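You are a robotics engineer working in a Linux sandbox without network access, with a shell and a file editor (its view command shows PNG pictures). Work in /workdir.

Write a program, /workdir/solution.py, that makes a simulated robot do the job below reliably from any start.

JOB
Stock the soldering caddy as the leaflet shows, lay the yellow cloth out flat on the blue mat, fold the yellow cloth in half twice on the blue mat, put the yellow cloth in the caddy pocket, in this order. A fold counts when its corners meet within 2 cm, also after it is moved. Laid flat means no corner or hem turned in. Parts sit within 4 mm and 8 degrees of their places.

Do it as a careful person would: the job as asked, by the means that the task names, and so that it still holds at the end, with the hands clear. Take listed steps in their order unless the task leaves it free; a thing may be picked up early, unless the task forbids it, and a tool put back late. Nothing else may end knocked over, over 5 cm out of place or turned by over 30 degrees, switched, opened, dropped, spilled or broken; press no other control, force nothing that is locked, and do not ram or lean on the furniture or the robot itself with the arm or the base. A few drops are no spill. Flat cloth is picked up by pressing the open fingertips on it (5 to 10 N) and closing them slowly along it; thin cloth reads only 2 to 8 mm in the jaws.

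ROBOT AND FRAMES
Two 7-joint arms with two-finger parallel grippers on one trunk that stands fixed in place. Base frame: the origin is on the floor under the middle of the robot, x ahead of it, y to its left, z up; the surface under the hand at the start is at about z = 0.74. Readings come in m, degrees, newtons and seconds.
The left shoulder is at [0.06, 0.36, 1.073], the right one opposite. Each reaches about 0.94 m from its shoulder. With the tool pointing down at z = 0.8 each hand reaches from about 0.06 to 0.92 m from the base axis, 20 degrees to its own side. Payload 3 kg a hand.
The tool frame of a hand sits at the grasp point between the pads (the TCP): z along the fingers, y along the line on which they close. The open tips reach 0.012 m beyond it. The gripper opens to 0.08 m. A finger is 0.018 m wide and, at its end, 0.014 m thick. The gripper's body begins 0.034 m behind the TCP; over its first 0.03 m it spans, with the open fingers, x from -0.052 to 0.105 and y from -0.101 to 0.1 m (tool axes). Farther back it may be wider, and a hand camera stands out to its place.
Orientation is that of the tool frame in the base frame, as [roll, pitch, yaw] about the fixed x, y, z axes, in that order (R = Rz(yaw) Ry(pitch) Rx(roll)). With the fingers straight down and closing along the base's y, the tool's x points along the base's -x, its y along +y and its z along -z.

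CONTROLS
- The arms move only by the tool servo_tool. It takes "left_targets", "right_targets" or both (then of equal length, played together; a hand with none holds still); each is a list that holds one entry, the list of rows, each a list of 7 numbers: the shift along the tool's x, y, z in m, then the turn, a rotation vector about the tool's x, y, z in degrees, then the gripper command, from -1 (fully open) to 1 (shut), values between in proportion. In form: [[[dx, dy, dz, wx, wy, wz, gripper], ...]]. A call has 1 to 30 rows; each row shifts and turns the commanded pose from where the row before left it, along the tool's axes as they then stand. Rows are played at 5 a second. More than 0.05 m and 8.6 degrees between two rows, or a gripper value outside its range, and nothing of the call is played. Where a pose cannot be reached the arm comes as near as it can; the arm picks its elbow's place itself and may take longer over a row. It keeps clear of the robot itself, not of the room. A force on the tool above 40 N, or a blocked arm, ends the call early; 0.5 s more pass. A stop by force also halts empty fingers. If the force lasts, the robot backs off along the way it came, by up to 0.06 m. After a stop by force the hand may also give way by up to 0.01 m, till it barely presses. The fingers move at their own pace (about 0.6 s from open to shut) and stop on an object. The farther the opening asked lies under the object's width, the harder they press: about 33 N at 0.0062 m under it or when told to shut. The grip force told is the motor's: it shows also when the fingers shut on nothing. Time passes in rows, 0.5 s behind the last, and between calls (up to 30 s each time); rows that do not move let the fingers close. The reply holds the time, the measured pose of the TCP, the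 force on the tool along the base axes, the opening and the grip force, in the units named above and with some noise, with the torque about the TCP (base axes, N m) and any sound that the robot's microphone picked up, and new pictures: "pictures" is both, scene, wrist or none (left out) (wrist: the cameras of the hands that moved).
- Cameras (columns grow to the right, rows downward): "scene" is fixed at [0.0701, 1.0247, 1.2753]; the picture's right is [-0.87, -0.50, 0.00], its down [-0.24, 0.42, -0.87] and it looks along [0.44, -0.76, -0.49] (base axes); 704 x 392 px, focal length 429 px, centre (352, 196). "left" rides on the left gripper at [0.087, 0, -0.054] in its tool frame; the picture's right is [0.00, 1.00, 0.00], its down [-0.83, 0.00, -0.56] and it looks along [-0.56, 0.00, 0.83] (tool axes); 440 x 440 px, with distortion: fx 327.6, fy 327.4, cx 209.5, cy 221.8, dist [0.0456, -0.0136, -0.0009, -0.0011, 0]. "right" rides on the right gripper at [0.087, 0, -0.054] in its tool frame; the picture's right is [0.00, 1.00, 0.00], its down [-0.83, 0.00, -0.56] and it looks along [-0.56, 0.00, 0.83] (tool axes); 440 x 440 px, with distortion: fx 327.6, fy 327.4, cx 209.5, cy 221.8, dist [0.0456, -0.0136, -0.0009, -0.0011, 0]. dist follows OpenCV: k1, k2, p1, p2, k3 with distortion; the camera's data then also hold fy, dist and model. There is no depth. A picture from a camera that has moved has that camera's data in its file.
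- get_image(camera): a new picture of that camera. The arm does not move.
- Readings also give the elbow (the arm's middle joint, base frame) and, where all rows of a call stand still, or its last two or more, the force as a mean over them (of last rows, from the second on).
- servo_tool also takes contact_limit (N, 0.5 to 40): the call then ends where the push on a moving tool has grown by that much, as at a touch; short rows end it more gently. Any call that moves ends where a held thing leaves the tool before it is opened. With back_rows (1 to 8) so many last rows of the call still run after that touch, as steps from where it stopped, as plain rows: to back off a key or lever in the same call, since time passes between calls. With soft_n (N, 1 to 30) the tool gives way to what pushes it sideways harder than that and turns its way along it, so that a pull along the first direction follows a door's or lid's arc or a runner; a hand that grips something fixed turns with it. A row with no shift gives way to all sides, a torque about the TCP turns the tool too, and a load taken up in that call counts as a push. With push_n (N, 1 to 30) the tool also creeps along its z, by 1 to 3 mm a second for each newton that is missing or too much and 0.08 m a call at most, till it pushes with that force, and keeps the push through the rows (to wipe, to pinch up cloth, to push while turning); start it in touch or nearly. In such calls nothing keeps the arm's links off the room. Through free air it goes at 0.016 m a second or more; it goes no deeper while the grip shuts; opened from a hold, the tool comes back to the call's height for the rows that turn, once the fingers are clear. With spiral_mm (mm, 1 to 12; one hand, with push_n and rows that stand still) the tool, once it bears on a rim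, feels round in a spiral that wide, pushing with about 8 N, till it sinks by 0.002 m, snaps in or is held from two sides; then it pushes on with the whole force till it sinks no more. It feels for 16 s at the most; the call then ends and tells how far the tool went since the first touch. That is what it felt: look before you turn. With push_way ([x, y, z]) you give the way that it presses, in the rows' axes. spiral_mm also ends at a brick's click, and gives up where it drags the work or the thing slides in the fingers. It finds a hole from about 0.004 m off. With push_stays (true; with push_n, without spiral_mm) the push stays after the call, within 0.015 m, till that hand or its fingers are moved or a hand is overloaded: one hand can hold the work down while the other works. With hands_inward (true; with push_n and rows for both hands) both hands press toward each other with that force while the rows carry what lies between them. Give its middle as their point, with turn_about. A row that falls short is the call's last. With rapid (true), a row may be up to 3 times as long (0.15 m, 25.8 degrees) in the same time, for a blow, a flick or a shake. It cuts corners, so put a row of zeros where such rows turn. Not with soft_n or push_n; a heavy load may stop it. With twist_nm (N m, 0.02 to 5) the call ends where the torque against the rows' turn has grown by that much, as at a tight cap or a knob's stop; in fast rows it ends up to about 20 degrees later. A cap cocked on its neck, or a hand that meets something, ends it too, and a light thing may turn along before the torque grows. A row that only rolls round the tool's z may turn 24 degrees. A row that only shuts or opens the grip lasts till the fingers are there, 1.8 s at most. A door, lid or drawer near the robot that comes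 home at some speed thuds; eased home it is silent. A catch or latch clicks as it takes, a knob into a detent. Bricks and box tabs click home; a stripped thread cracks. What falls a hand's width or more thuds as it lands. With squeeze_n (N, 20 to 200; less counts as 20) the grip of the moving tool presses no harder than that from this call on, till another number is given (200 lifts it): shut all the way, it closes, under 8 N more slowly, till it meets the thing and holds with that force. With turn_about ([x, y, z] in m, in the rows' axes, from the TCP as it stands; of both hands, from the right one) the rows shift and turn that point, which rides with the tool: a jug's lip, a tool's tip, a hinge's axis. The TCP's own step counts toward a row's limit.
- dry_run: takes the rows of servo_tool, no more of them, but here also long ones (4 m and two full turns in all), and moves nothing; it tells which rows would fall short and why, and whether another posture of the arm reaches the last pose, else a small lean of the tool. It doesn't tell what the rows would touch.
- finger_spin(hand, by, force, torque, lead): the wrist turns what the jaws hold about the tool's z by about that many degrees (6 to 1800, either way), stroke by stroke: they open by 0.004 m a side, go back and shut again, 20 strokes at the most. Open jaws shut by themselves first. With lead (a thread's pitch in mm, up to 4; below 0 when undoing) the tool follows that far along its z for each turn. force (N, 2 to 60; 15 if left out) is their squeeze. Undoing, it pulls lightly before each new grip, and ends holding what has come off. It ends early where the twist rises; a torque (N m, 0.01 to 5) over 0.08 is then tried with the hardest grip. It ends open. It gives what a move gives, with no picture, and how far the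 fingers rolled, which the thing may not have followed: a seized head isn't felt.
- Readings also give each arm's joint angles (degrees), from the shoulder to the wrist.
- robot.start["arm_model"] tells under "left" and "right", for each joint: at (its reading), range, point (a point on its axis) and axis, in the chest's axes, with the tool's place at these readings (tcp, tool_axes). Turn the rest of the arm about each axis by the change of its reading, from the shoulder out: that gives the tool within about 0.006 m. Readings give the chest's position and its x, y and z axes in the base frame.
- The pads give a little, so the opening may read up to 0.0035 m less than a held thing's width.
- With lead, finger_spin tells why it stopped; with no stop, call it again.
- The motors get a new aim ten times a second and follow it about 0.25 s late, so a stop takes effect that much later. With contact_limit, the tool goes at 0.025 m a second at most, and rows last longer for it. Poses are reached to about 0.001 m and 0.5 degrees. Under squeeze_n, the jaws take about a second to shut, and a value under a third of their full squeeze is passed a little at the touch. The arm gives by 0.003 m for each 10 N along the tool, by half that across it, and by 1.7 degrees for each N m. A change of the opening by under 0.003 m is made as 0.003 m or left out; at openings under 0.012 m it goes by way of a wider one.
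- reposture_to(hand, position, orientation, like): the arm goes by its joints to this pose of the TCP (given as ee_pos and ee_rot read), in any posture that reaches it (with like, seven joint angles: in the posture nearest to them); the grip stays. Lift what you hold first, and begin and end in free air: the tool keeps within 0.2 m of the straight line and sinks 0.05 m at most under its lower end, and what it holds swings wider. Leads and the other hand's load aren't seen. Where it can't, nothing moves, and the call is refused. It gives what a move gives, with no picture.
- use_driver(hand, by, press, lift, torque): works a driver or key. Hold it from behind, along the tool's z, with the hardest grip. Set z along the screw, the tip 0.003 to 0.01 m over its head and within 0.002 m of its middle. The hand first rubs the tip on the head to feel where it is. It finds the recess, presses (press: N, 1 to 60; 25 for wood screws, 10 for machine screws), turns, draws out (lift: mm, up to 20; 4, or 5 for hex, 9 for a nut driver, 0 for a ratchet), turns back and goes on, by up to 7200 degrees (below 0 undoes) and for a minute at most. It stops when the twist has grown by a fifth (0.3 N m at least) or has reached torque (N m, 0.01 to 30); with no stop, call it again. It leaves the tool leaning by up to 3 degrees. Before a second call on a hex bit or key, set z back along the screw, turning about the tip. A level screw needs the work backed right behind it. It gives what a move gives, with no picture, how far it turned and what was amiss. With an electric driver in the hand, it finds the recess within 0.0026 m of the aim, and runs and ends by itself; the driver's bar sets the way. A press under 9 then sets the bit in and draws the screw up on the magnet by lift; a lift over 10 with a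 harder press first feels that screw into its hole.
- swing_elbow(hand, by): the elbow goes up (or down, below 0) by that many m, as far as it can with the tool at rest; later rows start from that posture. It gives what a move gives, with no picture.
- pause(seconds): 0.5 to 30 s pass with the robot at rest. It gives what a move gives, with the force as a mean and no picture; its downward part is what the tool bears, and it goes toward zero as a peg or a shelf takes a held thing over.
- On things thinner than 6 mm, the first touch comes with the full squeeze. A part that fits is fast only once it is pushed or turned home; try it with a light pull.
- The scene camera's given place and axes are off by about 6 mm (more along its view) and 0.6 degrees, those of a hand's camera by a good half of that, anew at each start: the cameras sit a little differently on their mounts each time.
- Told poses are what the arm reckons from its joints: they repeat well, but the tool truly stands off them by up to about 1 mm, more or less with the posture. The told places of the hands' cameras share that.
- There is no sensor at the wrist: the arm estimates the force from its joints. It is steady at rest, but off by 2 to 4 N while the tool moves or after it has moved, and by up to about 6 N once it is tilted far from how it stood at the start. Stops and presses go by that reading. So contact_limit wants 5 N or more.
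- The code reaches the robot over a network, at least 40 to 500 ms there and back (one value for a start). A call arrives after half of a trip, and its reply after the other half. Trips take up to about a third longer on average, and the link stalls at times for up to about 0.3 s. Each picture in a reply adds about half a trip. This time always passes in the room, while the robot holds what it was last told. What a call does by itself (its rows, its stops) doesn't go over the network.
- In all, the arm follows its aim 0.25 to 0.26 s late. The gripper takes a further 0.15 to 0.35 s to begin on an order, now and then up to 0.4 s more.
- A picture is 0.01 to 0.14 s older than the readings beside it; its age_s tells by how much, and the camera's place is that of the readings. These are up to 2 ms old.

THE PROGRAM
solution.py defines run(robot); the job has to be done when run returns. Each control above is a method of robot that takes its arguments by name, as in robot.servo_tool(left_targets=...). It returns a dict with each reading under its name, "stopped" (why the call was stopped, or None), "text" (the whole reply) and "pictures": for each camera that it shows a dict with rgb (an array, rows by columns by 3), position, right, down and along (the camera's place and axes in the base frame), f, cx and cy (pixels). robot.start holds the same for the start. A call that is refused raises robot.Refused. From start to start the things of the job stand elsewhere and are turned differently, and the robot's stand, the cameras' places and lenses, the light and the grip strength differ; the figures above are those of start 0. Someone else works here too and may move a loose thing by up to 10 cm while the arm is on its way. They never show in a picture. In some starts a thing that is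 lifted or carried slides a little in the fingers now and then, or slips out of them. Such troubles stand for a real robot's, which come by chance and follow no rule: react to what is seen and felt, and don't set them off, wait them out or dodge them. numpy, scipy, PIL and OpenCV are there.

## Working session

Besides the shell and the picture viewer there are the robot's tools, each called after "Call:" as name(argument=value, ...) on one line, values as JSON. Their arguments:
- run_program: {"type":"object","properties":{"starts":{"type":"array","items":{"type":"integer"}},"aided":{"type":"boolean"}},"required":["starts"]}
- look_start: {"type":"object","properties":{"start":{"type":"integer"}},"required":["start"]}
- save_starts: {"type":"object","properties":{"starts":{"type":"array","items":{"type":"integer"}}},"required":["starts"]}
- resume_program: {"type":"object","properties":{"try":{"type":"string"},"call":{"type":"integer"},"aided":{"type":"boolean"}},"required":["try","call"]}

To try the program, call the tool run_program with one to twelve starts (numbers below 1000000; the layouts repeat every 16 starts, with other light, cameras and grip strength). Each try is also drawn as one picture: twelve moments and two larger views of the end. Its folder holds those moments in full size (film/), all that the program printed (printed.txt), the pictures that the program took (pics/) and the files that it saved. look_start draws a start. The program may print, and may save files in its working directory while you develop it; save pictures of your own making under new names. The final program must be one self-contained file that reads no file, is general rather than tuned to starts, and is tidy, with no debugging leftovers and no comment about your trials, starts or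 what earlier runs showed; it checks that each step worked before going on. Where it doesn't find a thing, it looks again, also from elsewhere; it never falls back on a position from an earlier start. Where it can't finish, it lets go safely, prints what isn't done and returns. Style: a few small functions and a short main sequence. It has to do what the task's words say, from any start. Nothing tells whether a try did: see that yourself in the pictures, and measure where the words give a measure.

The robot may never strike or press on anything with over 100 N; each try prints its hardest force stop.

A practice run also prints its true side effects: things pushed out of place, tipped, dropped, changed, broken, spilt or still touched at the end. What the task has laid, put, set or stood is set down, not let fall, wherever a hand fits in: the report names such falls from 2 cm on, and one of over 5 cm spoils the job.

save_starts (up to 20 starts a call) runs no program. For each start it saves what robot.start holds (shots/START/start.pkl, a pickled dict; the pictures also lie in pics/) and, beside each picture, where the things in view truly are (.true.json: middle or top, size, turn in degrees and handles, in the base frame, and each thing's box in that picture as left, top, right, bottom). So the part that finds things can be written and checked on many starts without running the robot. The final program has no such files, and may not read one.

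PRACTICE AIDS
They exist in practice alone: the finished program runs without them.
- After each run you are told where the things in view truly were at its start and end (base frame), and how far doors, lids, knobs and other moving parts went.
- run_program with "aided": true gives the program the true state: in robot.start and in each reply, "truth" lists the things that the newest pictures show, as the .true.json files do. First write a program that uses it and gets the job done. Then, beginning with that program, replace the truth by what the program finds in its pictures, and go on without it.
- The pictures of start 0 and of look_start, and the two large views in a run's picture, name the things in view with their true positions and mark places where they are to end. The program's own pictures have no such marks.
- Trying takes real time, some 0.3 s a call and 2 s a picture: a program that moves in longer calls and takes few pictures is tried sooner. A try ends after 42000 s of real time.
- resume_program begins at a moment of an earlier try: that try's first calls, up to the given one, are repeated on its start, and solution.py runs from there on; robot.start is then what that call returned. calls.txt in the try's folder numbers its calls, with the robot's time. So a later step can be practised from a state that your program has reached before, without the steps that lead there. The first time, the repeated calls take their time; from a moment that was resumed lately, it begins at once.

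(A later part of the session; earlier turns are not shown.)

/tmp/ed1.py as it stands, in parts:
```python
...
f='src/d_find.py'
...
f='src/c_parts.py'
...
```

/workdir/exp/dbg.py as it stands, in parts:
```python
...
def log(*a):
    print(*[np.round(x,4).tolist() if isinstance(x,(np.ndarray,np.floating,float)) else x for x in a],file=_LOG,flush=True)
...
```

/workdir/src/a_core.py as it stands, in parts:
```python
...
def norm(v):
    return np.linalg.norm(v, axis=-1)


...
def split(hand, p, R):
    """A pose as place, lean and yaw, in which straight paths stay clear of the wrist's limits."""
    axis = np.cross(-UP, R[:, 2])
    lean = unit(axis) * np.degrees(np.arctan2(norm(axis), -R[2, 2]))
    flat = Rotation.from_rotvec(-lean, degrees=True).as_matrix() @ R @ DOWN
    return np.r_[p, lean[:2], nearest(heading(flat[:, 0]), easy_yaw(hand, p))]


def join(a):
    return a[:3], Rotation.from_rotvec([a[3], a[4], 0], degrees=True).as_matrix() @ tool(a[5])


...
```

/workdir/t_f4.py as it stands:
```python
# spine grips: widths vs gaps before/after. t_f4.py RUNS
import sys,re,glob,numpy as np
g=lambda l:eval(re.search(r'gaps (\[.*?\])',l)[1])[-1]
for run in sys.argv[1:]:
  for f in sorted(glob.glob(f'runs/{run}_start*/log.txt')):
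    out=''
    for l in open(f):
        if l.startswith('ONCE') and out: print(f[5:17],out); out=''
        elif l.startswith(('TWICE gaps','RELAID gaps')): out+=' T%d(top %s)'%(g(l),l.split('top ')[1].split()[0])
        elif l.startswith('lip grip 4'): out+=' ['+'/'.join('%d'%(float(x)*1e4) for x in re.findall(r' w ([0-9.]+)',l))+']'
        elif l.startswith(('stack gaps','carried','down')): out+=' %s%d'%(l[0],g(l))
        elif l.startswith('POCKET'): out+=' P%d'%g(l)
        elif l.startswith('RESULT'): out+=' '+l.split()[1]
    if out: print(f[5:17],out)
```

```bash
cd /workdir && sed -n 150,380p src/d_stock.py
```

```text
                found.append((worth + comfort - loss, pose, width, width + slack))
                break
    return sorted(found, key=lambda pick: -pick[0])


def boxed_in(bench, part):
    """Whether a part would be much harder to get at once those before it are seated."""
    earlier = bench.parts[:bench.parts.index(part)]
    seated = [solid for other in earlier for solid in other.at(bench.seat(other, 90))]
    now, then = (max([0] + [pick[0] for pick in picks(bench, part, others)])
                 for others in (bench.solids([part]), bench.solids(earlier + [part]) + seated))
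    return then < min(1.6, now - 0.3)


def free_spots(bench, terrain, to_stay=False):
    """Two places on the mat beside the board with room round them; what is to stay there keeps off the handiest one."""
    spots = placed(np.mgrid[-0.1:0.13:0.02, 0.275:0.43:0.02, -0.018:-0.017].reshape(3, -1).T, bench.caddy)
    radii = norm(spots[:, :2] - SHOULDER["left"][:2])
    worths = np.minimum(terrain.room(spots), 0.07 if to_stay else 0.11) - 0.2 * abs(radii - (0.62 if to_stay else 0.44))
    best = spots[np.argmax(worths)]
    return [best, spots[np.argmax(worths - (norm(spots - best) < 0.07))]]


def can_be_raised(terrain, part, pose, uprights):
    """Whether a part that lies in this pose could be stood up in one go."""
    grips = ((hand, compose(inverse(pose), hand), width) for hand, width, _ in grips_on(part, pose))
    return any(grip[1][2, 2] < -0.47 and ease(terrain, hand, width + SLACK) > 1
               and any(ease(terrain, compose(goal, grip), width + TIGHT) > 1 for goal in uprights) for hand, grip, width in grips)


def goals_for(bench, terrain, part, seat):
    """Where to take a part next, as lists of poses, the best list first: into its hole, upright on the mat, or lying there."""
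    if seat and part.tilt() < 6:
        yield [bench.seat(part, yaw) for yaw in ((90, 270) if part.is_box else range(0, 360, 15))]
    turns = [turn(UP, yaw) for yaw in range(0, 360, 30)]
    for to_stay in [True] * (not seat) + [False]:
        uprights = [(above(spot, part.size[2] / 2), R) for spot in free_spots(bench, terrain, to_stay) for R in turns]
        yield uprights
    lying = at_rest(part, part.pose)[1] if 45 < part.tilt() < 135 else turn([1, 0, 0], 90)
    poses = [(above(p, part.depth(lying)), R @ lying) for p, R in uprights]
    yield [(p, R) for p, R in poses if (norm(p - part.pose[0]) > 0.04 or angle_between(R, lying) > 45) and can_be_raised(terrain, part, (p, R), uprights)]


def path_between(start, end):
    """Straight up, across at a safe height, and straight down."""
    return [(above(start[0], max(CRUISE, start[0][2] - MAT)), start[1]), (above(end[0], CRUISE), end[1]), end]


def plan_shift(rig, bench, part, seat):
    """The best grip (in the part's axes), the width held, the opening and the part's goal; None if there is no way."""
    choices, terrain = picks(bench, part, bench.solids([part])), Terrain(bench, bench.solids([part]))
    for goals in goals_for(bench, terrain, part, seat):
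        plans = []
        for worth, pose, width, opening in choices:
            grip = compose(inverse(part.pose), pose)
            for goal in goals * (len(plans) < 200):
                end = compose(goal, grip)
                comfort = ease(terrain, end, width + TIGHT) - angle_between(pose[1], end[1]) / 900
                plans += [(worth + comfort, pose, end, (grip, width, opening, goal))] * bool(comfort > 0)
        plans.sort(key=lambda plan: -plan[0])
        for worth, pose, end, plan in [plans[i] for i in (0, 1, 3, 7, 15, 30, 60, 120) if i < len(plans)]:
            ways = {"left": path_between(rig.pose("left"), pose) + path_between(pose, end)}
            high = [row[:2] for row in rig.tracks(ways, 0.24)["left"][3:] if row[0][2] > MAT + CRUISE - 0.001]
            if all(terrain.room_for_hand(row, 0.08) > 0.004 and bench.under_shelf(row) for row in high) and rig.can_reach(ways):
                log("  plan", part.name, "%.2f" % worth, len(choices), len(plans), "pick", split("left", *pose).round(3), "%.4f" % terrain.room_for_hand(pose, plan[2]), "put", split("left", *end).round(3), "%.4f" % terrain.room_for_hand(end, plan[1] + TIGHT), "w", np.array(plan[1:3]))  #DEV
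                return plan


# ---------------------------------------------------------------- stocking: moving a part

def come_above(rig, pose, opening):
    ways = path_between(rig.pose("left"), pose)[:2]
    arrived = rig.go({"left": [ways[0], (*ways[1], opening)]})
    rig.unwind("left")
    return arrived


def feel_down(rig, pose, last, opening):
    """Goes down to a pose, the last stretch by touch; tells how far above it the hand ended."""
    stopped = rig.move({"left": [(*raised(pose, last), opening)]}, 0.12)
    for attempt in range(3):
        if not (stopped or rig.is_at("left", *pose, 0.0035)):
            stopped = rig.move({"left": [(*pose, opening)]}, 0.05, contact_limit=7)
    return rig.pose("left")[0][2] - pose[0][2]


def release(rig, opening):
    """Opens the fingers a little and goes straight up."""
    pose = rig.pose("left")
    rig.play({"left": [(*pose, opening)] * 3})
    rig.move({"left": [raised(pose, 0.008), raised(pose, 0.03), (above(pose[0], CRUISE), None)]}, 0.15)


def holds(rig, width):
    return -0.005 < rig.width("left") - width < 0.002


def take(rig, part, grip, width, opening):
    """Grips the part; tells whether the hand holds it."""
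    pose, top = compose(part.pose, grip), np.vstack(part.at())[:, 2].max()
    rig.go({"left": [(above(pose[0], CRUISE - 0.02), pose[1], opening)]})
    if feel_down(rig, pose, top + 0.025 - pose[0][2], opening) < 0.003:
        rig.play({"left": [(*pose, 0)]}, squeeze_n=20)
        say(rig, "  gripped %.4f" % width, ["left"])  #DEV
        if holds(rig, width):
            part.views = []
            return True
    release(rig, opening)


def in_hand(rig, bench, part, grip):
    """Looks at the held part, which may have slid; gives the picture and the grip as it now is."""
    view, hand = bench.note(rig.view("left")), rig.pose("left")
    part.pose = before = compose(hand, inverse(grip))
    freedom = np.array([0.002, 0.001, 0.006, 0.005, 0.06, 0.01])
    pose, support = refine([view], [likeness(view, part, bench.parts)], part, before, freedom, (16, 10, 5, 3, 2), hand[1])
    slid = placed(-UP * part.size[2] / 2, pose) - placed(-UP * part.size[2] / 2, before)
    log("  in hand %.2f" % support, "foot", (slid * 1000).round(1), "turn", (np.degrees(Rotation.from_matrix(pose[1] @ before[1].T).as_rotvec()) @ hand[1]).round(1), "w", rig.width("left"))  #DEV
    if support > 0.25 and (norm(slid) > 0.0045 or angle_between(pose[1], before[1]) > 3.5):
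        part.pose = pose
    tell(part, "held")  #DEV
    return view, compose(inverse(part.pose), hand)


def hover(rig, bench, part, grip, goal):
    """Brings the held part just over its goal and looks at it there; gives the picture and the grip."""
    end = compose(goal, grip)
    if come_above(rig, end, 0):
        rig.go({"left": [raised(end, 0.05)]}, 0.15)
    return in_hand(rig, bench, part, grip)


def press_home(rig, part):
    """Presses on a part that may stick in its hole; tells whether it is down then."""
    pose = part.pose[0] + UP * (part.size[2] / 2 + 0.012), tool(split("left", *rig.pose("left"))[5])
    rig.go({"left": [(above(pose[0], CRUISE), pose[1], 0)]})
    if feel_down(rig, raised(pose, -0.002), 0.028, 0) > 0.004:
        rig.play({"left": [(*rig.pose("left"), 0)] * 6}, push_n=15)
    short = rig.pose("left")[0][2] - pose[0][2]
    say(rig, "  pressed %.4f" % short, ["left"])  #DEV
    rig.lift(["left"], CRUISE)
    return short < 0.003


def insert(rig, bench, part, grip, width, goal):
    """Puts the held part into its hole, and failing that back on the mat; tells whether it is seated."""
    for attempt in range(3):
        view, grip = hover(rig, bench, part, grip, goal)
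        if not holds(rig, width):
            return False
        seen = fit_caddy([view], bench.parts, bench.caddy, rig.mount["left"], np.r_[0.001, 0.001, np.zeros(10)], (4, 2, 2))[0]
        log("  hole", ((seen[0] - bench.caddy[0]) * 1000).round(1))  #DEV
        end = compose((goal[0] + seen[0] - bench.caddy[0] - 0.002 * UP, goal[1]), grip)
        short = feel_down(rig, end, CADDY_TOP - HOLE_FLOOR + 0.008, 0)
        say(rig, "  down %.4f" % short, ["left"])  #DEV
        if 0.005 < short < 0.035:
            rig.play({"left": [(*rig.pose("left"), 0)] * 5}, push_n=8, spiral_mm=4, push_way=(-end[1][2]).tolist())
            short = rig.pose("left")[0][2] - end[0][2]
            say(rig, "  spiral %.4f" % short, ["left"])  #DEV
        if short < 0.015 and holds(rig, width):
            release(rig, width + TIGHT)
            part.pose = goal
            part.seated = short < 0.005 or press_home(rig, part)
            return part.seated
    spot = free_spots(bench, Terrain(bench, bench.solids([part])))[0]
    set_down(rig, bench, part, grip, width, (above(spot, part.size[2] / 2), goal[1]))
    return False


def set_down(rig, bench, part, grip, width, goal):
    """Sets the held part down on the mat; tells whether that went as planned."""
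    end = compose(goal, hover(rig, bench, part, grip, goal)[1])
    if not holds(rig, width):
        return False
    short = feel_down(rig, raised(end, -0.003), 0.028, 0)
    say(rig, "  down %.4f" % short, ["left"])  #DEV
    release(rig, width + SLACK)
    part.pose = goal
    return short < 0.009


def viewpoint(bench, part):
    """A pose from which the left camera has a close look at a part."""
    poses = [in_reach("left", above(part.pose[0][:2] - toward(-30) * back, CRUISE), tool(-30)) for back in (0.03, 0.07, 0.11, 0.2)]
    return next(filter(bench.under_shelf, poses), poses[-1])


def shift(rig, bench, part, seat):
    """Takes a part one step on toward its hole, or out of the way; tells whether all went as planned, None if there is no way."""
    if part.tilt() > 6 and part.views:
        come_above(rig, viewpoint(bench, part), 0.08)
        if not look_again(rig, bench, part):
            return False
    plan = plan_shift(rig, bench, part, seat)
    if not plan:
        return None
    (grip, width, opening, goal), before = plan, part.pose
    if not (come_above(rig, compose(before, grip), 0.08) and look_again(rig, bench, part)):
        return False
    if norm(part.pose[0] - before[0]) > 0.004 or angle_between(part.pose[1], before[1]) > 8:
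        return True
    put = insert if norm(goal[0] - bench.seat(part, 0)[0]) < 0.001 else set_down
    return bool(take(rig, part, grip, width, opening) and put(rig, bench, part, grip, width, goal))


def advance(rig, bench, aside):
    """Takes the next part of the leaflet a step on, after moving aside what is in its way or would be boxed in."""
    loose = [part for part in bench.parts if not part.seated]
    if not (loose and loose[0].pose):
        return False
    others = [part for part in loose[1:] if part.pose and part not in aside]
    early = [part for part in others if part.tilt() > 45 and boxed_in(bench, part)]
    for part in early + loose[:1] + sorted(others, key=lambda other: norm(other.pose[0] - loose[0].pose[0])):
        say(rig, "== %s" % part.name, [])  #DEV
        done = shift(rig, bench, part, part is loose[0])
        if done is not None:
            aside += [part] * (not part.views)
            return done


def stock(rig, bench):
    """Seats the parts in the leaflet's order, looking them all over whenever something is amiss and at the end."""
    sides, aside = itertools.cycle(SIDES), []
    for step in range(32):
        if not advance(rig, bench, aside):
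            survey(rig, bench, [bench.note(view) for view in look_around(rig, bench.caddy, next(sides))])
            if all(part.seated for part in bench.parts):
                return
    raise Unfinished("not in the caddy: " + ", ".join(part.name for part in bench.parts if not part.seated))
```

```bash
cd /workdir && python3 t_g5.py POCKET 051 | cut -c1-220; python3 t_g5.py TWICE 051 | cut -c1-220; cat t_g5.py | head -30
```

```text
051788 3D 10 xy  8  mis  5.2 ex [5 4 5 5] miss [4 3 2 5] area 1.059 top 34
051786 3D 12 xy  9  mis  4.9 ex [5 5 4 5] miss [5 2 2 6] area 1.050 top 31
051783 3D 13 xy  9  mis  7.8 ex [6 7 8 4] miss [4 4 3 7] area 1.073 top 37
051783 3D 13 xy 11  mis  8.8 ex [9 5 9 6] miss [ 8  4  3 12] area 1.070 top 33
051783 3D 14 xy 14  mis  7.4 ex [7 7 7 5] miss [6 3 2 8] area 1.078 top 32
051786 3D 14 xy 12  mis  6.9 ex [5 7 4 3] miss [2 3 2 5] area 1.060 top 30
051788 3D 14 xy  7  mis  7.0 ex [5 7 5 5] miss [3 7 3 4] area 1.068 top 34
051781 3D 16 xy 11  mis  6.3 ex [6 5 6 4] miss [5 1 4 5] area 1.062 top 35
051781 3D 16 xy 13  mis  7.2 ex [4 7 5 4] miss [3 6 2 5] area 1.058 top 31
051785 3D 16 xy  7  mis  6.6 ex [7 6 5 5] miss [6 1 2 4] area 1.070 top 34
051786 3D 16 xy  7  mis  6.4 ex [6 6 4 3] miss [7 5 4 2] area 1.057 top 32
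051783 3D 17 xy 17  mis 10.0 ex [10  4  9  5] miss [7 4 2 9] area 1.082 top 31
051792 3D 17 xy 12  mis  7.9 ex [6 8 5 6] miss [4 6 2 4] area 1.080 top 38
051779 3D 18 xy 17  mis 17.7 ex [ 8 16  4 18] miss [ 5  5  2 16] area 1.096 top 34
051784 3D 20 xy 18  mis  6.5 ex [5 6 6 4] miss [7 4 1 3] area 1.065 top 32
051780 3D 21 xy 17  mis  5.4 ex [4 4 5 3] miss [4 5 4 2] area 1.044 top 34
051783 3D 21 xy 14  mis  7.8 ex [6 8 7 6] miss [ 5  4  2 12] area 1.070 top 35
051792 3D 23 xy 17  mis  7.1 ex [4 6 7 5] miss [6 4 2 5] area 1.065 top 36
051789 3D 31 xy 21  mis  7.3 ex [6 4 7 5] miss [7 1 2 4] area 1.070 top 39
051785 3D 62 xy 62  mis 27.8 ex [28  8 10  6] miss [ 9 23  5  7] area 1.140 top 39
051788 3D 14 xy 13  mis  6.3 ex [4 2 6 0] miss [5 5 4 6] area 1.026 top 24
051783 3D 15 xy 13  mis  5.5 ex [ 3  4  6 -2] miss [3 4 5 8] area 1.019 top 22
051783 3D 16 xy 14  mis  3.4 ex [ 3  1  3 -2] miss [ 2  2  2 10] area 1.006 top 22
051783 3D 16 xy 14  mis  7.9 ex [ 4  1  8 -2] miss [4 5 1 6] area 1.022 top 24
051786 3D 16 xy 12  mis  3.8 ex [4 1 4 0] miss [6 2 3 6] area 1.016 top 18
051786 3D 16 xy 13  mis  2.9 ex [ 3  1  3 -2] miss [3 4 2 4] area 1.008 top 16
051780 3D 17 xy 12  mis  4.0 ex [ 4  0  4 -2] miss [5 5 3 4] area 1.005 top 20
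051780 3D 17 xy 16  mis  7.2 ex [ 4  0  7 -1] miss [6 4 1 8] area 1.020 top 26
051786 3D 17 xy 11  mis  3.5 ex [ 3  0  4 -2] miss [7 7 3 2] area 1.002 top 19
051788 3D 18 xy 17  mis  3.4 ex [1 1 3 1] miss [5 4 3 6] area 1.006 top 22
051779 3D 19 xy 19  mis  5.9 ex [ 5  2  6 -2] miss [8 5 1 8] area 1.017 top 24
051781 3D 19 xy 14  mis  4.8 ex [4 4 5 0] miss [6 1 5 7] area 1.026 top 21
051785 3D 19 xy 18  mis  6.4 ex [6 4 6 0] miss [7 2 5 5] area 1.043 top 25
051781 3D 20 xy 19  mis  4.3 ex [ 4  4  2 -1] miss [5 7 3 4] area 1.016 top 21
051785 3D 20 xy 18  mis  7.9 ex [5 8 2 2] miss [ 7  8  2 10] area 1.032 top 28
051783 3D 21 xy 10  mis  5.1 ex [ 4  2  5 -2] miss [5 4 2 8] area 1.011 top 23
051783 3D 21 xy 20  mis  5.8 ex [ 5  0  6 -3] miss [4 2 1 6] area 1.012 top 26
051792 3D 21 xy 17  mis  5.3 ex [5 5 3 3] miss [4 8 2 4] area 1.040 top 25
051783 3D 22 xy 21  mis  8.9 ex [ 9 -1  5 -2] miss [ 5  6  5 12] area 1.010 top 29
051792 3D 22 xy 12  mis  4.9 ex [ 1  1  5 -1] miss [4 5 3 6] area 1.004 top 21
051780 3D 30 xy 17  mis  7.3 ex [ 7 -1  7 -1] miss [5 1 4 5] area 1.029 top 26
051785 3D 31 xy 16  mis  6.5 ex [ 6 -1  6  0] miss [4 5 3 5] area 1.027 top 34
051784 3D 32 xy 31  mis  6.0 ex [5 4 6 0] miss [7 4 4 6] area 1.034 top 27
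051789 3D 34 xy 24  mis  4.7 ex [ 5 -1  4 -1] miss [6 1 2 4] area 1.013 top 27
051790 3D 42 xy 39  mis  6.6 ex [ 7 -1  6  0] miss [8 3 2 8] area 1.020 top 25
051779 3D 43 xy 43  mis  7.3 ex [ 4 -2  7 -2] miss [6 3 2 6] area 1.007 top 31
051777 3D 46 xy 46  mis 18.6 ex [11 19 16  9] miss [ 4  9 24 11] area 1.107 top 31
# gate features vs truth. t_g5.py TAG RUNS
import sys,re,glob,numpy as np
R=[]
for run in sys.argv[2:]:
  for f in sorted(glob.glob(f'runs/{run}_start*/log.txt')):
    cur=None
    for l in open(f):
        if l.startswith(sys.argv[1]+' gaps'): cur=l
        elif l.startswith('state'): cur=None
        elif cur and l.startswith('  folded?'):
            xy=np.array(eval(re.search(r'xy (\[\[.*?\]\])',cur)[1])); g=eval(re.search(r'gaps (\[.*?\])',cur)[1]); d=np.sort([np.linalg.norm(xy[i]-xy[j]) for i in range(4) for j in range(i)])
            e,m=map(lambda s:np.array(eval(s)),re.findall(r'\[.*?\]',l)); k=1 if sys.argv[1]=='ONCE' else -1; a=float(l.split()[-1])
            R.append((g[k],'%s 3D %2d xy %2d  mis %4.1f ex %s miss %s area %.3f top %s'%(f[5:8]+f[14:17],g[k],d[k],max(e.max(),-e.min()/3,m.max()/3,(1-a)*40),e.round().astype(int),m.astype(int),a,cur.split('top ')[1].split()[0]))); cur=None
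for g,s in sorted(R): print(s)
```

```bash
cd /workdir && python3 t_track2.py 051 777 779 780 781 783 784 785 786 788 789 790 792 | cut -c1-200 | head -150
```

```text
777 [1 1 1 7]
   hanging  u[19,17,-17,-25]    v[13,10,-10,-6]     z[18,-2,2,18]      
   comb     u[-22,1,-1,-33]     v[16,18,-18,-12]    z[1,8,1,1]         
   draped   u[-15,3,-3,-24]     v[27,17,-17,-3]     z[1,7,1,1]         
   TWICE    u[-15,3,-3,-24]     v[28,17,-17,-3]     z[1,7,1,1]         
777 [ 2  5 12  6]
777 [ 2  5 12  6]
779 [ 1 11  1  1]
   hanging  u[11,7,-7,-11]      v[-9,-6,6,-14]      z[6,2,-2,12]       
   comb     u[1,2,-2,-11]       v[-8,-2,2,-16]      z[14,7,4,8]        
   draped   u[-2,1,-1,-15]      v[-8,-2,2,-12]      z[16,9,7,9]        
   TWICE    u[-1,1,-1,-14]      v[-9,-2,2,-12]      z[16,9,7,9]        
   stack    u[0,1,-1,-14]       v[-8,-2,2,-9]       z[11,3,1,5]        
   carried  u[10,6,-6,-6]       v[-1,-6,6,-10]      z[7,1,-1,10]       
   down     u[-3,1,-1,-13]      v[-2,-4,4,-9]       z[31,26,21,23]     
   POCKET   u[-3,1,-1,-13]      v[-2,-4,4,-9]       z[31,27,21,23]     
779 [4 6 1 4]
   hanging  u[31,12,-12,-17]    v[-16,6,-6,-17]     z[6,0,0,2]         
   comb     u[7,0,0,-22]        v[-9,8,-8,-20]      z[14,3,1,13]       
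   draped   u[2,2,-2,-36]       v[-11,7,-7,-15]     z[12,1,1,4]        
   TWICE    u[3,2,-2,-36]       v[-12,7,-7,-15]     z[12,1,1,4]        
779 [ 7 13 16  6]
780 [ 1  4  1 10]
   hanging  u[12,10,-10,-15]    v[-12,-2,2,-14]     z[6,0,0,6]         
   comb     u[8,4,-4,-8]        v[-12,0,0,-20]      z[5,2,1,1]         
   draped   u[0,2,-2,-11]       v[-12,-1,1,-12]     z[6,3,1,1]         
   TWICE    u[1,1,-1,-11]       v[-11,-1,1,-12]     z[6,3,1,1]         
780 [ 8 16 15  8]
   hanging  u[20,3,-3,-22]      v[-3,3,-3,-2]       z[6,-2,2,4]        
   comb     u[6,4,-4,-16]       v[0,8,-8,-4]        z[21,7,9,1]        
   draped   u[1,5,-5,-14]       v[-3,5,-5,4]        z[26,13,12,1]      
   TWICE    u[1,5,-5,-12]       v[-3,4,-4,5]        z[26,15,13,1]      
780 [ 7 10  2  5]
   hanging  u[20,9,-9,-23]      v[-10,-2,2,-11]     z[5,-1,1,4]        
   comb     u[6,4,-4,-10]       v[-5,1,-1,-12]      z[13,1,1,1]        
   draped   u[-1,1,-1,-11]      v[-6,-1,1,-5]       z[15,3,2,1]        
   TWICE    u[-1,1,-1,-11]      v[-6,-1,1,-5]       z[15,3,2,1]        
   stack    u[0,1,-1,-12]       v[-5,-1,1,-3]       z[15,3,2,1]        
   carried  u[22,4,-4,-20]      v[-4,-2,2,-8]       z[7,0,0,4]         
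   down     u[-1,0,0,-16]       v[-2,0,0,0]         z[29,16,15,15]     
   POCKET   u[-2,0,0,-16]       v[-2,0,0,1]         z[29,16,15,15]     
781 [2 1 1 7]
   hanging  u[25,13,-13,-12]    v[-6,-3,3,-9]       z[7,1,-1,11]       
   comb     u[6,6,-6,-14]       v[-2,-2,2,-16]      z[9,8,6,3]         
   draped   u[3,3,-3,-15]       v[-4,-4,4,-11]      z[7,6,4,2]         
   TWICE    u[2,3,-3,-15]       v[-4,-4,4,-11]      z[8,7,4,2]         
   stack    u[5,4,-4,-15]       v[-4,-4,4,-10]      z[6,5,1,2]         
   carried  u[22,12,-12,-16]    v[0,-2,2,-4]        z[4,0,0,8]         
   down     u[1,2,-2,-11]       v[-2,-4,4,0]        z[23,22,18,15]     
   POCKET   u[0,2,-2,-11]       v[-2,-4,4,0]        z[24,23,18,15]     
781 [1 1 1 6]
   hanging  u[5,17,-17,-16]     v[-7,3,-3,-3]       z[10,0,0,6]        
   comb     u[0,2,-2,-12]       v[-7,6,-6,-10]      z[10,13,1,3]       
   draped   u[-6,1,-1,-10]      v[-7,4,-4,-5]       z[10,14,1,2]       
   TWICE    u[-6,1,-1,-10]      v[-7,4,-4,-5]       z[10,14,1,2]       
   stack    u[-6,2,-2,-10]      v[-6,5,-5,-6]       z[9,12,1,1]        
   carried  u[6,14,-14,-18]     v[1,3,-3,0]         z[12,2,-2,4]       
   down     u[-8,2,-2,-8]       v[-2,2,-2,-2]       z[25,27,17,15]     
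   POCKET   u[-8,2,-2,-8]       v[-2,2,-2,-2]       z[25,28,17,16]     
783 [6 5 1 7]
   hanging  u[10,4,-4,-14]      v[-8,-2,2,-5]       z[2,-2,2,6]        
   comb     u[-1,2,-2,-8]       v[0,2,-2,-8]        z[9,3,2,1]         
   draped   u[3,3,-3,-10]       v[-1,0,0,-1]        z[6,3,1,1]         
   TWICE    u[3,3,-3,-11]       v[-1,0,0,-2]        z[8,3,1,1]         
   stack    u[5,4,-4,-13]       v[-1,0,0,1]         z[4,1,1,1]         
   carried  u[17,3,-3,-9]       v[4,0,0,2]          z[8,0,0,6]         
   down     u[0,2,-2,-11]       v[2,-2,2,4]         z[22,17,15,15]     
   POCKET   u[0,2,-2,-10]       v[2,-1,1,5]         z[23,17,15,15]     
783 [ 5  8 13  7]
   hanging  u[17,9,-9,-18]      v[-6,-2,2,-9]       z[6,0,0,4]         
   comb     u[0,2,-2,-4]        v[-1,2,-2,-12]      z[12,3,2,1]        
   draped   u[0,2,-2,-8]        v[0,1,-1,-8]        z[11,3,2,1]        
   TWICE    u[1,3,-3,-8]        v[0,1,-1,-8]        z[11,3,2,1]        
   stack    u[2,3,-3,-13]       v[0,1,-1,-5]        z[10,2,2,1]        
   carried  u[16,8,-8,-20]      v[3,-1,1,-7]        z[7,1,-1,0]        
   down     u[0,2,-2,-6]        v[2,0,0,-4]         z[26,17,16,15]     
   POCKET   u[-2,2,-2,-8]       v[1,-1,1,-4]        z[26,17,16,15]     
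783 [10  2  1  7]
   hanging  u[19,0,0,-19]       v[-15,4,-4,-16]     z[5,0,0,5]         
   comb     u[4,0,0,-17]        v[-7,5,-5,-17]      z[12,3,1,2]        
   draped   u[1,1,-1,-16]       v[-7,5,-5,-10]      z[12,2,1,1]        
   TWICE    u[0,1,-1,-16]       v[-8,4,-4,-8]       z[11,3,1,1]        
   stack    u[0,1,-1,-17]       v[-8,4,-4,-6]       z[10,3,1,1]        
   carried  u[19,1,-1,-10]      v[-10,0,0,-8]       z[9,0,0,8]         
   down     u[-6,1,-1,-16]      v[-5,0,0,0]         z[26,16,15,15]     
   POCKET   u[-6,2,-2,-16]      v[-6,0,0,0]         z[26,16,15,16]     
783 [ 7  1 11  9]
   hanging  u[16,5,-5,-19]      v[-5,-7,7,-6]       z[1,1,-1,2]        
   comb     u[3,2,-2,-6]        v[1,-4,4,-4]        z[19,14,2,1]       
   draped   u[3,0,0,-7]         v[1,-4,4,-1]        z[18,14,2,1]       
   TWICE    u[3,0,0,-7]         v[1,-4,4,-1]        z[19,14,2,1]       
   stack    u[4,1,-1,-10]       v[1,-4,4,2]         z[18,13,1,1]       
   carried  u[20,7,-7,-21]      v[2,-6,6,0]         z[4,2,-2,0]        
   down     u[0,0,0,-4]         v[0,-6,6,4]         z[34,28,16,15]     
   POCKET   u[0,0,0,-4]         v[0,-7,7,4]         z[35,28,16,15]     
783 [ 6  3 12  3]
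   hanging  u[12,9,-9,-17]      v[-4,2,-2,-11]      z[4,0,0,0]         
   comb     u[2,4,-4,-6]        v[0,4,-4,-18]       z[14,4,4,1]        
   draped   u[-2,5,-5,-11]      v[0,3,-3,-12]       z[19,8,7,3]        
   TWICE    u[-1,5,-5,-11]      v[-1,3,-3,-12]      z[18,7,7,3]        
783 [1 1 5 8]
   hanging  u[13,7,-7,-9]       v[-12,-1,1,-8]      z[2,2,-2,6]        
   comb     u[6,0,0,-8]         v[-8,2,-2,-14]      z[11,9,1,1]        
   draped   u[3,0,0,-11]        v[-5,1,-1,-9]       z[9,9,1,1]         
   TWICE    u[3,-1,1,-11]       v[-5,1,-1,-9]       z[9,9,1,1]         
   stack    u[3,0,0,-11]        v[-5,1,-1,-9]       z[8,9,1,1]         
   carried  u[12,6,-6,-10]      v[-2,-2,2,-2]       z[6,2,-2,6]        
   down     u[-4,-1,1,-10]      v[0,-2,2,0]         z[25,25,16,15]     
   POCKET   u[-4,-1,1,-10]      v[1,-1,1,0]         z[26,25,16,15]     
784 [ 5 17  1 12]
   hanging  u[16,5,-5,-14]      v[-11,2,-2,-8]      z[19,1,-1,12]      
   comb     u[-2,2,-2,-26]      v[-13,5,-5,-16]     z[17,1,1,11]       
   draped   u[-9,1,-1,-27]      v[-13,4,-4,-8]      z[23,6,2,12]       
   TWICE    u[-10,1,-1,-28]     v[-13,3,-3,-7]      z[23,7,4,12]       
   stack    u[-10,2,-2,-27]     v[-15,0,0,-3]       z[19,7,1,12]       
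   carried  u[11,6,-6,-7]       v[-10,1,-1,-3]      z[16,2,-2,10]      
   down     u[-12,0,0,-12]      v[-13,0,0,1]        z[25,19,18,15]     
   POCKET   u[-12,-1,1,-13]     v[-13,0,0,1]        z[25,19,18,15]     
784 [ 4  2  9 13]
784 [ 4  2  9 13]
785 [5 4 1 5]
   hanging  u[18,5,-5,-16]      v[-7,-11,11,-2]     z[5,4,-4,1]        
   comb     u[5,3,-3,-12]       v[0,-3,3,-16]       z[8,2,1,1]         
   draped   u[5,1,-1,-14]       v[-4,-5,5,-3]       z[8,3,1,1]         
   TWICE    u[3,2,-2,-15]       v[-3,-4,4,-3]       z[8,2,1,1]         
785 [6 1 1 5]
   hanging  u[21,8,-8,-21]      v[-8,5,-5,-3]       z[8,0,0,8]         
   comb     u[-3,-4,4,-14]      v[-5,7,-7,-12]      z[12,6,1,1]        
   draped   u[-5,1,-1,-16]      v[-3,8,-8,0]        z[13,7,1,1]        
   TWICE    u[-5,1,-1,-16]      v[-3,6,-6,1]        z[14,8,1,1]        
   stack    u[-5,2,-2,-20]      v[-7,1,-1,9]        z[13,7,1,1]        
   carried  u[42,4,-4,1]        v[52,0,0,62]        z[34,-2,2,30]      
   down     u[-20,2,-2,-40]     v[27,1,-1,47]       z[25,19,15,15]     
   POCKET   u[-20,2,-2,-40]     v[27,1,-1,47]       z[25,19,15,15]     
785 [11  1 19  5]
   hanging  u[3,8,-8,-30]       v[-6,2,-2,-2]       z[-2,-4,4,0]       
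   comb     u[12,5,-5,-4]       v[1,9,-9,-6]        z[23,25,19,4]      
   draped   u[9,9,-9,-5]        v[-7,3,-3,1]        z[27,31,20,5]      
   TWICE    u[8,8,-8,-1]        v[-7,1,-1,6]        z[28,34,21,5]      
   stack    u[9,9,-9,-4]        v[-8,0,0,8]         z[26,32,22,6]      
   carried  u[6,4,-4,-24]       v[-2,2,-2,2]        z[-2,-6,6,-5]      
   down     u[0,2,-2,-5]        v[-4,0,0,1]         z[33,34,29,20]     
   POCKET   u[0,2,-2,-5]        v[-4,0,0,0]         z[33,34,29,20]     
786 [ 3  1 11  9]
   hanging  u[12,16,-16,-22]    v[-9,-4,4,-10]      z[6,0,0,4]         
   comb     u[-2,2,-2,-8]       v[-4,2,-2,-12]      z[11,10,3,1]       
   draped   u[-6,1,-1,-10]      v[-4,0,0,-4]        z[12,12,4,1]       
   TWICE    u[-5,1,-1,-10]      v[-3,1,-1,-5]       z[12,12,4,1]       
   stack    u[-4,1,-1,-16]      v[-2,1,-1,-3]       z[11,10,2,1]       
   carried  u[14,12,-12,-20]    v[2,-2,2,-4]        z[9,0,0,2]         
```

```bash
cd /workdir && cat > t_off2.py <<'E'
import subprocess,re,numpy as np,glob,itertools
R={'TWICE':[],'POCKET':[]}
for run in ('049','050','051'):
    st=[f[-3:] for f in sorted(glob.glob(f'runs/{run}_start*'))]
    for l in subprocess.run(['python3','t_track2.py',run]+st,capture_output=True,text=True).stdout.split('\n'):
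        w=l.split()
        if w and w[0] in R: R[w[0]].append(np.array([eval(x) for x in re.findall(r'\[.*?\]',l)],float))
def gap(a): return np.linalg.norm(a[:,:,:,None]-a[:,:,None,:],axis=1).max((1,2))
for k,v in R.items():
    a=np.array(v); a=a[gap(a)<35]; print(k,len(a),'median',np.median(a,0).tolist())
    for du in (0,2,3,4,5,6):
        row=[]
        for dv in (0,2,4,6):
            b=a.copy(); b[:,0]+=[-du,-du,du,du]; b[:,1]+=[dv,0,0,dv]; g=gap(b); row.append('%.1f %2d%% xy%2d%%'%(np.median(g),100*np.mean(g<=20),100*np.mean(gap(b[:,:2])<=20)))
        print('  du',du,' | '.join(row))
E
python3 t_off2.py; cat t_track2.py | head -30
```

```text
TWICE 69 median [[-1.0, 1.0, -1.0, -10.0], [-4.0, 1.0, -1.0, -2.0], [14.0, 7.0, 3.0, 1.0]]
  du 0 19.1 57% xy79% | 18.9 60% xy81% | 18.9 60% xy82% | 18.9 60% xy81%
  du 2 17.8 66% xy85% | 17.5 69% xy85% | 17.4 69% xy85% | 17.6 68% xy84%
  du 3 18.5 66% xy85% | 17.7 69% xy85% | 17.5 69% xy85% | 17.5 69% xy84%
  du 4 18.2 65% xy85% | 18.1 66% xy85% | 18.1 68% xy85% | 18.1 66% xy84%
  du 5 18.8 63% xy84% | 18.4 65% xy84% | 18.4 63% xy85% | 18.6 63% xy84%
  du 6 19.5 55% xy76% | 19.3 57% xy78% | 19.3 57% xy81% | 19.5 55% xy78%
POCKET 36 median [[-3.5, 1.0, -1.0, -9.5], [-3.0, -1.5, 1.5, 0.0], [27.0, 22.5, 17.0, 15.0]]
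  du 0 17.3 66% xy86% | 17.0 66% xy88% | 17.3 66% xy88% | 17.4 66% xy88%
  du 2 17.2 72% xy86% | 16.4 72% xy88% | 16.3 72% xy91% | 16.6 72% xy91%
  du 3 17.6 75% xy83% | 17.2 75% xy86% | 16.9 75% xy86% | 17.1 69% xy86%
  du 4 18.3 72% xy83% | 18.1 75% xy86% | 18.2 75% xy86% | 18.2 69% xy86%
  du 5 19.3 58% xy77% | 19.1 58% xy77% | 19.1 55% xy77% | 19.3 61% xy83%
  du 6 20.7 41% xy66% | 20.2 50% xy75% | 20.3 44% xy75% | 20.6 38% xy69%
# layers through fold 2 and the pocket, relative to the inner layers. t_track2.py RUN starts
import sys,re,numpy as np
def P(l): return np.c_[np.array(eval(re.search(r' xy (\[\[.*?\]\])',l)[1])),eval(re.search(r' z (\[.*?\])',l)[1])].astype(float)
for s in sys.argv[2:]:
    L=open('runs/%s_start%s/log.txt'%(sys.argv[1],s)).read().split('\n'); flat=None; on=False
    for l in L:
        if l.startswith('close'):
            c=np.array(eval(l[6:l.index(' open')]))
            if float(l.split('open ')[1].split()[0])>.85: flat=(c-[0,0,.74])*1000; on=False
        if l.startswith('ONCE'):
            q=flat-flat.mean(0); o=[int(np.argmax(q[:,:2]@d)) for d in ((-1,.8),(.8,1),(1,-.8),(-.8,-1))]; on=True; print(s,flat[o,2].round().astype(int))
        elif on and l.startswith(('hanging','draped','pull gaps','comb','regrip gaps','TWICE','POCKET','stack gaps','down','carried')):
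            c=P(l)[o]; h=0
            if not l.startswith(('POCKET','down','carried','comb')): h=np.radians(float([k for k in L if k.startswith('  place')][-1].split('] ')[1].split()[0]))
            A=np.array([[np.cos(h),-np.sin(h)],[np.sin(h),np.cos(h)]]); q=np.c_[(c[:,:2]-c[1:3,:2].mean(0))@A,c[:,2]-(c[1:3,2].mean() if l.startswith(('hang','carr','pull')) else 0)].round().astype(int)
            print('   %-8s'%l.split()[0],*[k+str(q[:,i].tolist()).replace(', ',',').ljust(18) for i,k in enumerate('uvz')])
```

```bash
cd /workdir && cat > t_unc2.py <<'E'
import sys,re,glob,numpy as np
rows=[]
for run in sys.argv[1:]:
  for f in sorted(glob.glob(f'runs/{run}_start*/log.txt')):
    seq=[]; 
    for l in open(f):
        if l.startswith('state'):
            if len(seq)>1: rows.append((f[14:17],seq))
            seq=[]
        elif l.startswith('HEIGHTS'): h,t=[eval(x) for x in re.findall(r'\[.*?\]',l)]; seq.append([h,t,[]])
        elif l.startswith('lip grip 1') and seq: seq[-1][2]+=[(m[0],float(m[1]),round(float(m[2])*1e4)) for m in re.findall(r'\| (\w) \[([0-9.]+),.*? w ([0-9.]+)',l)]
out={i:[] for i in range(4)}
for s,seq in rows:
    for i in range(4):
        txt=''; any_=False
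        for h,t,g in seq:
            w=[x[2] for x in g if x[0]==('l' if i<2 else 'r') and (x[1]>.6)==(i in(1,2))]
            txt+=' %d(%d)'%(h[i],t[i])+(' w%d'%w[0] if w else ' -'); any_|=bool(w)
        if any_: out[i].append(s+txt[:-2])
for i in out: print('corner',i); print('\n'.join('  '+' || '.join(out[i][k:k+2]) for k in range(0,len(out[i]),2)))
E
python3 t_unc2.py 051
```

```text
corner 0
  777 8(9) w22 12(1) w22 12(1) w || 777 18(21) w18 12(15) w20 8(11) w15 10(12)
  777 11(2) w21 10(2) w27 12(2) w21 12(2) || 777 8(1) w62 10(1) w53 12(1) w22 13(1)
  779 8(10) w23 0(1) - 0(1) || 779 14(17) w18 8(11) w13 10(11) w18 2(4)
  779 6(9) w18 2(3) - 1(3) - 0(3) || 779 10(11) w18 6(7)
  780 16(2) w22 14(1) w22 14(1) w60 14(1) || 780 12(14) w16 9(10) w16 12(13) w16 10(11)
  780 11(1) w21 14(2) w27 13(1) w22 14(2) || 780 12(14) w16 8(10) w18 7(8)
  781 18(20) w17 10(12) w17 12(14) w17 7(8) || 781 14(22) w398 14(18) w17 12(15) w17 20(22)
  783 10(13) w17 5(6) - 5(6) || 783 7(9) w17 2(5)
  783 16(7) w27 11(2) w29 14(2) w29 14(3) || 783 12(15) w17 6(10)
  783 8(14) w17 6(7) || 783 8(7) w0 8(7) w0 7(7) - 7(8)
  783 12(12) w17 5(6) || 784 8(9) w0 9(10) w0 10(10) w0 9(9)
  784 7(7) w0 8(8) w12 7(5) || 784 10(7) w23 13(12) w70 0(1)
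  784 16(17) w17 7(8) w17 3(4) || 785 16(18) w22 10(10) w19 5(5)
  785 12(13) w19 8(8) w19 7(6) || 785 12(14) w15 10(11) w19 11(11) w19 10(10)
  785 11(12) w19 0(2) || 785 14(15) w19 9(10) w41 8(9) w22 8(9)
  785 10(11) w19 0(1) || 785 10(10) w26 11(13) w19 7(9)
  785 10(12) w19 2(4) || 786 10(10) w0 10(8) w19 5(2)
  786 8(12) w19 0(2) || 788 7(4) w32 9(1) w29 16(1) w29 18(1)
  789 18(20) w18 12(14) w49 10(11) w18 6(7) || 789 14(16) w18 16(16) w18 8(11) w18 10(10)
  789 7(11) w18 0(1) || 790 8(1) w23 12(1) w20 12(1) w20 14(1)
  790 10(23) w20 15(17) w16 14(14) w16 15(14) || 790 16(14) w20 14(14) w16 16(15) w16 11(15)
  790 10(15) w16 12(15)  || 790 13(17) w12 16(17) w16 15(17) w16 13(14)
  790 8(13) w16 3(5) || 792 2(9) w19 0(-2)
  792 7(16) w22 8(12) w19 3(6)
corner 1
  777 14(17) w17 7(9) - 7(9) - 6(9) || 777 14(17) w17 4(5)
  779 16(1) w26 21(2) w26 18(2) w || 783 16(18) w21 1(2)
  784 16(18) - 16(18) w14 15(17) || 786 15(3) w25 15(9) - 8(8)
  789 13(1) w21 10(1) - 10(1) || 790 12(15) - 14(16) w16 9(12) - 11(12)
  790 16(15) w16 22(23) w
corner 2
  779 15(1) w23 14(1) w23 15(1) || 783 13(1) w21 14(5) w23 17(3) w38 21(5)
  788 14(14) w0 10(8) - 11(9) - 17(16) || 790 12(13) - 14(15) w
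corner 3
  777 11(15) w20 6(6) - 5(5) - 4(5) || 777 9(15) w15 8(7)
  777 10(13) w18 4(6) || 779 14(15) w18 7(6)
  779 16(14) w18 8(7) || 779 12(1) w18 10(1) w18 11(1)
  779 14(13) w18 7(5) - 6(4) - 7(4) || 779 18(19) w60 24(25) w21 17(18) w18 12(12)
  779 14(15) w18 7(6) || 780 10(14) w18 8(10)
  780 21(27) w67 26(28) w44 25(26) w76 24(26) || 780 10(15) w16 6(8) - 5(7) - 6(7)
  780 6(1) - 10(2) w23 14(3) w22 14(3) || 780 12(14) w16 8(9) - 7(8)
  781 12(13) w17 6(7) || 781 12(14) w400 10(13) - 11(13) - 10(13)
  783 13(16) w17 12(13) w17 6(7) || 783 11(14) w17 7(7)
  783 11(13) w19 4(4) - 4(4) - 3(4) || 783 12(15) w17 8(9)
  783 12(1) w0 12(1) w0 12(1) w0 14(1) || 783 10(12) w17 2(3)
  784 12(18) w17 1(5) - 1(4) || 785 14(16) w19 4(6) - 4(5)
  786 9(13) w19 7(9) || 786 13(16) w19 9(10) - 4(6)
  786 13(18) w18 10(12) || 788 10(9) w16 12(1) - 12(1) - 14(1)
  788 13(12) w20 5(6) || 789 14(15) w18 14(13) w18 8(9)
  789 10(11) w18 5(5) || 790 10(10) w16 8(10)
  792 14(15) w25 12(1) w25 12(1) w22 12(1)
```

```bash
cd /workdir && cat > t_off3.py <<'E'
import subprocess,re,numpy as np,glob,itertools
def gap(a): return np.linalg.norm(a[:,:,None]-a[:,None,:],axis=0).max()
rows=[]
for run in ('050','051'):
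    st=[f[-3:] for f in sorted(glob.glob(f'runs/{run}_start*'))]
    for l in subprocess.run(['python3','t_track2.py',run]+st,capture_output=True,text=True).stdout.split('\n'):
        w=l.split()
        if w and w[0].isdigit(): cur={'s':w[0],'flat':l[4:]}
        if w and w[0] in('TWICE','POCKET'):
            a=np.array([eval(x) for x in re.findall(r'\[.*?\]',l)],float); a[0]+=[-2.5,-2.5,2.5,2.5]
            if w[0] not in cur and w[0]=='TWICE': rows.append(cur)
            cur[w[0]]=a
for c in sorted(rows,key=lambda c:c['TWICE'][2].max()):
    a=c['TWICE']; p=c.get('POCKET')
    print(c['s'],c['flat'].ljust(14),'z',a[2].astype(int),'3D %2d xy %2d'%(gap(a),gap(a[:2])),'' if p is None else '| P %2d xy %2d z %d'%(gap(p),gap(p[:2]),p[2].max()))
E
python3 t_off3.py; python3 t_f4.py 050 051 | cut -c1-150 | tail -32
```

```text
780 [ 1  4  1 10]  z [6 3 1 1] 3D 16 xy 16 
777 [1 1 1 7]      z [1 7 1 1] 3D 48 xy 48 
765 [7 1 2 3]      z [3 1 1 8] 3D 63 xy 62 
768 [ 1 20  7  1]  z [8 3 3 2] 3D 15 xy 15 | P 14 xy 13 z 24
781 [2 1 1 7]      z [8 7 4 2] 3D 19 xy 19 | P 12 xy  9 z 24
783 [6 5 1 7]      z [8 3 1 1] 3D 11 xy  9 | P  9 xy  9 z 23
785 [5 4 1 5]      z [8 2 1 1] 3D 14 xy 14 
788 [1 1 5 8]      z [8 5 2 1] 3D 17 xy 17 | P 13 xy 12 z 23
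766 [5 3 1 2]      z [9 4 1 2] 3D 16 xy 16 | P 17 xy 17 z 24
783 [1 1 5 8]      z [9 9 1 1] 3D 14 xy 14 | P 14 xy 11 z 26
786 [ 2  9  1 12]  z [9 1 1 1] 3D 11 xy  9 | P 10 xy 10 z 23
764 [ 3  7 10  1]  z [10  1  1  1] 3D 37 xy 37 | P 35 xy 35 z 24
765 [ 1 11  6 12]  z [10  1  4  1] 3D 19 xy 19 | P 16 xy 16 z 24
771 [ 6 14  5  8]  z [ 9  6  1 10] 3D 51 xy 51 | P 21 xy 21 z 27
766 [ 1 14  1 18]  z [ 3  9 11  1] 3D 114 xy 113 
783 [ 5  8 13  7]  z [11  3  2  1] 3D 13 xy 10 | P 12 xy  7 z 26
783 [10  2  1  7]  z [11  3  1  1] 3D 17 xy 16 | P 15 xy 14 z 26
788 [ 4 16 10  8]  z [11  2  1  1] 3D 12 xy 11 | P 13 xy  7 z 27
779 [4 6 1 4]      z [12  1  1  4] 3D 39 xy 39 
786 [ 3  1 11  9]  z [12 12  4  1] 3D 13 xy  9 | P 10 xy  8 z 25
792 [1 1 1 5]      z [12 13  1  1] 3D 20 xy 17 | P 18 xy 14 z 28
770 [8 1 1 8]      z [13 14  1  1] 3D 19 xy 18 | P 17 xy  8 z 31
771 [ 8  1  1 11]  z [14  5  2  1] 3D 14 xy  8 | P 24 xy 20 z 28
781 [1 1 1 6]      z [10 14  1  2] 3D 16 xy 13 | P 13 xy 11 z 28
785 [6 1 1 5]      z [14  8  1  1] 3D 16 xy 16 | P 61 xy 61 z 25
772 [ 5 13  1  4]  z [15  1  2  1] 3D 15 xy 10 | P 25 xy 17 z 36
772 [1 6 1 6]      z [ 7 15  4  1] 3D 17 xy 17 | P 17 xy 16 z 29
780 [ 7 10  2  5]  z [15  3  2  1] 3D 15 xy 11 | P 16 xy 16 z 29
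786 [ 4 13  1  9]  z [15  1  1  1] 3D 14 xy  7 | P 15 xy  5 z 30
779 [ 1 11  1  1]  z [16  9  7  9] 3D 19 xy 19 | P 17 xy 17 z 31
790 [ 5  1  8 10]  z [16 16  3  3] 3D 38 xy 37 | P 105 xy 100 z 52
764 [11  1  1  3]  z [18 16  1  1] 3D 22 xy 14 | P 20 xy 10 z 33
772 [6 1 3 9]      z [18 14  2  1] 3D 19 xy 12 | P 26 xy 23 z 28
783 [ 6  3 12  3]  z [18  7  7  3] 3D 19 xy 18 
783 [ 7  1 11  9]  z [19 14  2  1] 3D 18 xy  9 | P 20 xy 14 z 35
766 [ 7 11  1  9]  z [21  8  1  1] 3D 24 xy 17 | P 24 xy  9 z 38
792 [6 1 1 9]      z [21 16  1  1] 3D 22 xy 14 | P 25 xy 20 z 36
771 [10 10  8 14]  z [22  7 11  1] 3D 29 xy 20 | P 17 xy 14 z 31
770 [ 2  6 18  1]  z [23 23 21 13] 3D 30 xy 28 | P 18 xy 18 z 27
784 [ 5 17  1 12]  z [23  7  4 12] 3D 28 xy 27 | P 23 xy 22 z 25
780 [ 8 16 15  8]  z [26 15 13  1] 3D 27 xy 12 
789 [11  1  4 11]  z [27 15  6  1] 3D 33 xy 24 | P 30 xy 21 z 39
785 [11  1 19  5]  z [28 34 21  5] 3D 29 xy 13 | P 14 xy  5 z 34
050_start771  T57(top 28) [27/27] s54 c30 d21 P22 True
050_start771  T29(top 22) [35/16] s29 c37 d19 P17 True
050_start772  T18(top 22) [60/37] s23 c28 d25 P25 True
050_start772  T22(top 24) [57/30] s21 c51 d31 P30 True
050_start772  T18(top 20) [62/41] s21 c32 d17 P18 True
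051_start777  T46(top 31) False
051_start779  T19(top 24) [57/36] s18 c19 d18 P18 False
051_start779  T43(top 31) False
051_start780  T17(top 26) False
051_start780  T30(top 26) False
051_start780  T17(top 20) [39/25] s18 c42 d21 P21 True
051_start781  T20(top 21) [62/36] s22 c39 d15 P16 True
051_start781  T19(top 21) [56/28] s20 c31 d16 P16 True
051_start783  T16(top 22) [44/34] s18 c26 d14 P14 True
051_start783  T15(top 22) [42/34] s18 c38 d13 P13 True
051_start783  T21(top 26) [36/28] s21 c29 d17 P17 False
051_start783  T21(top 23) [40/36] s22 c41 d20 P21 True
051_start783  T22(top 29) False
051_start783  T16(top 24) [40/36] s17 c22 d13 P13 True
051_start784  T32(top 27) [32/52] s29 c26 d19 P20 True
051_start785  T20(top 28) False
051_start785  T19(top 25) [30/41] s24 c77 d62 P62 False
051_start785  T31(top 34) [41/33] s30 c30 d16 P16 True
051_start786  T16(top 18) [44/38] s19 c34 d11 P12 True
051_start786  T16(top 16) [47/37] s19 c38 d14 P14 True
051_start786  T17(top 19) [67/36] s20 c41 d16 P16 True
051_start788  T18(top 22) [63/27] s18 c23 d10 P10 True
051_start788  T14(top 24) [45/31] s18 c34 d15 P14 True
051_start789  T34(top 27) [47/26] s34 c45 d31 P31 True
051_start790  T42(top 25) [20/35] s41 c115 d106 P106 False
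051_start792  T22(top 21) [43/28] s25 c40 d23 P23 True
051_start792  T21(top 25) [47/34] s20 c23 d16 P17 True
```

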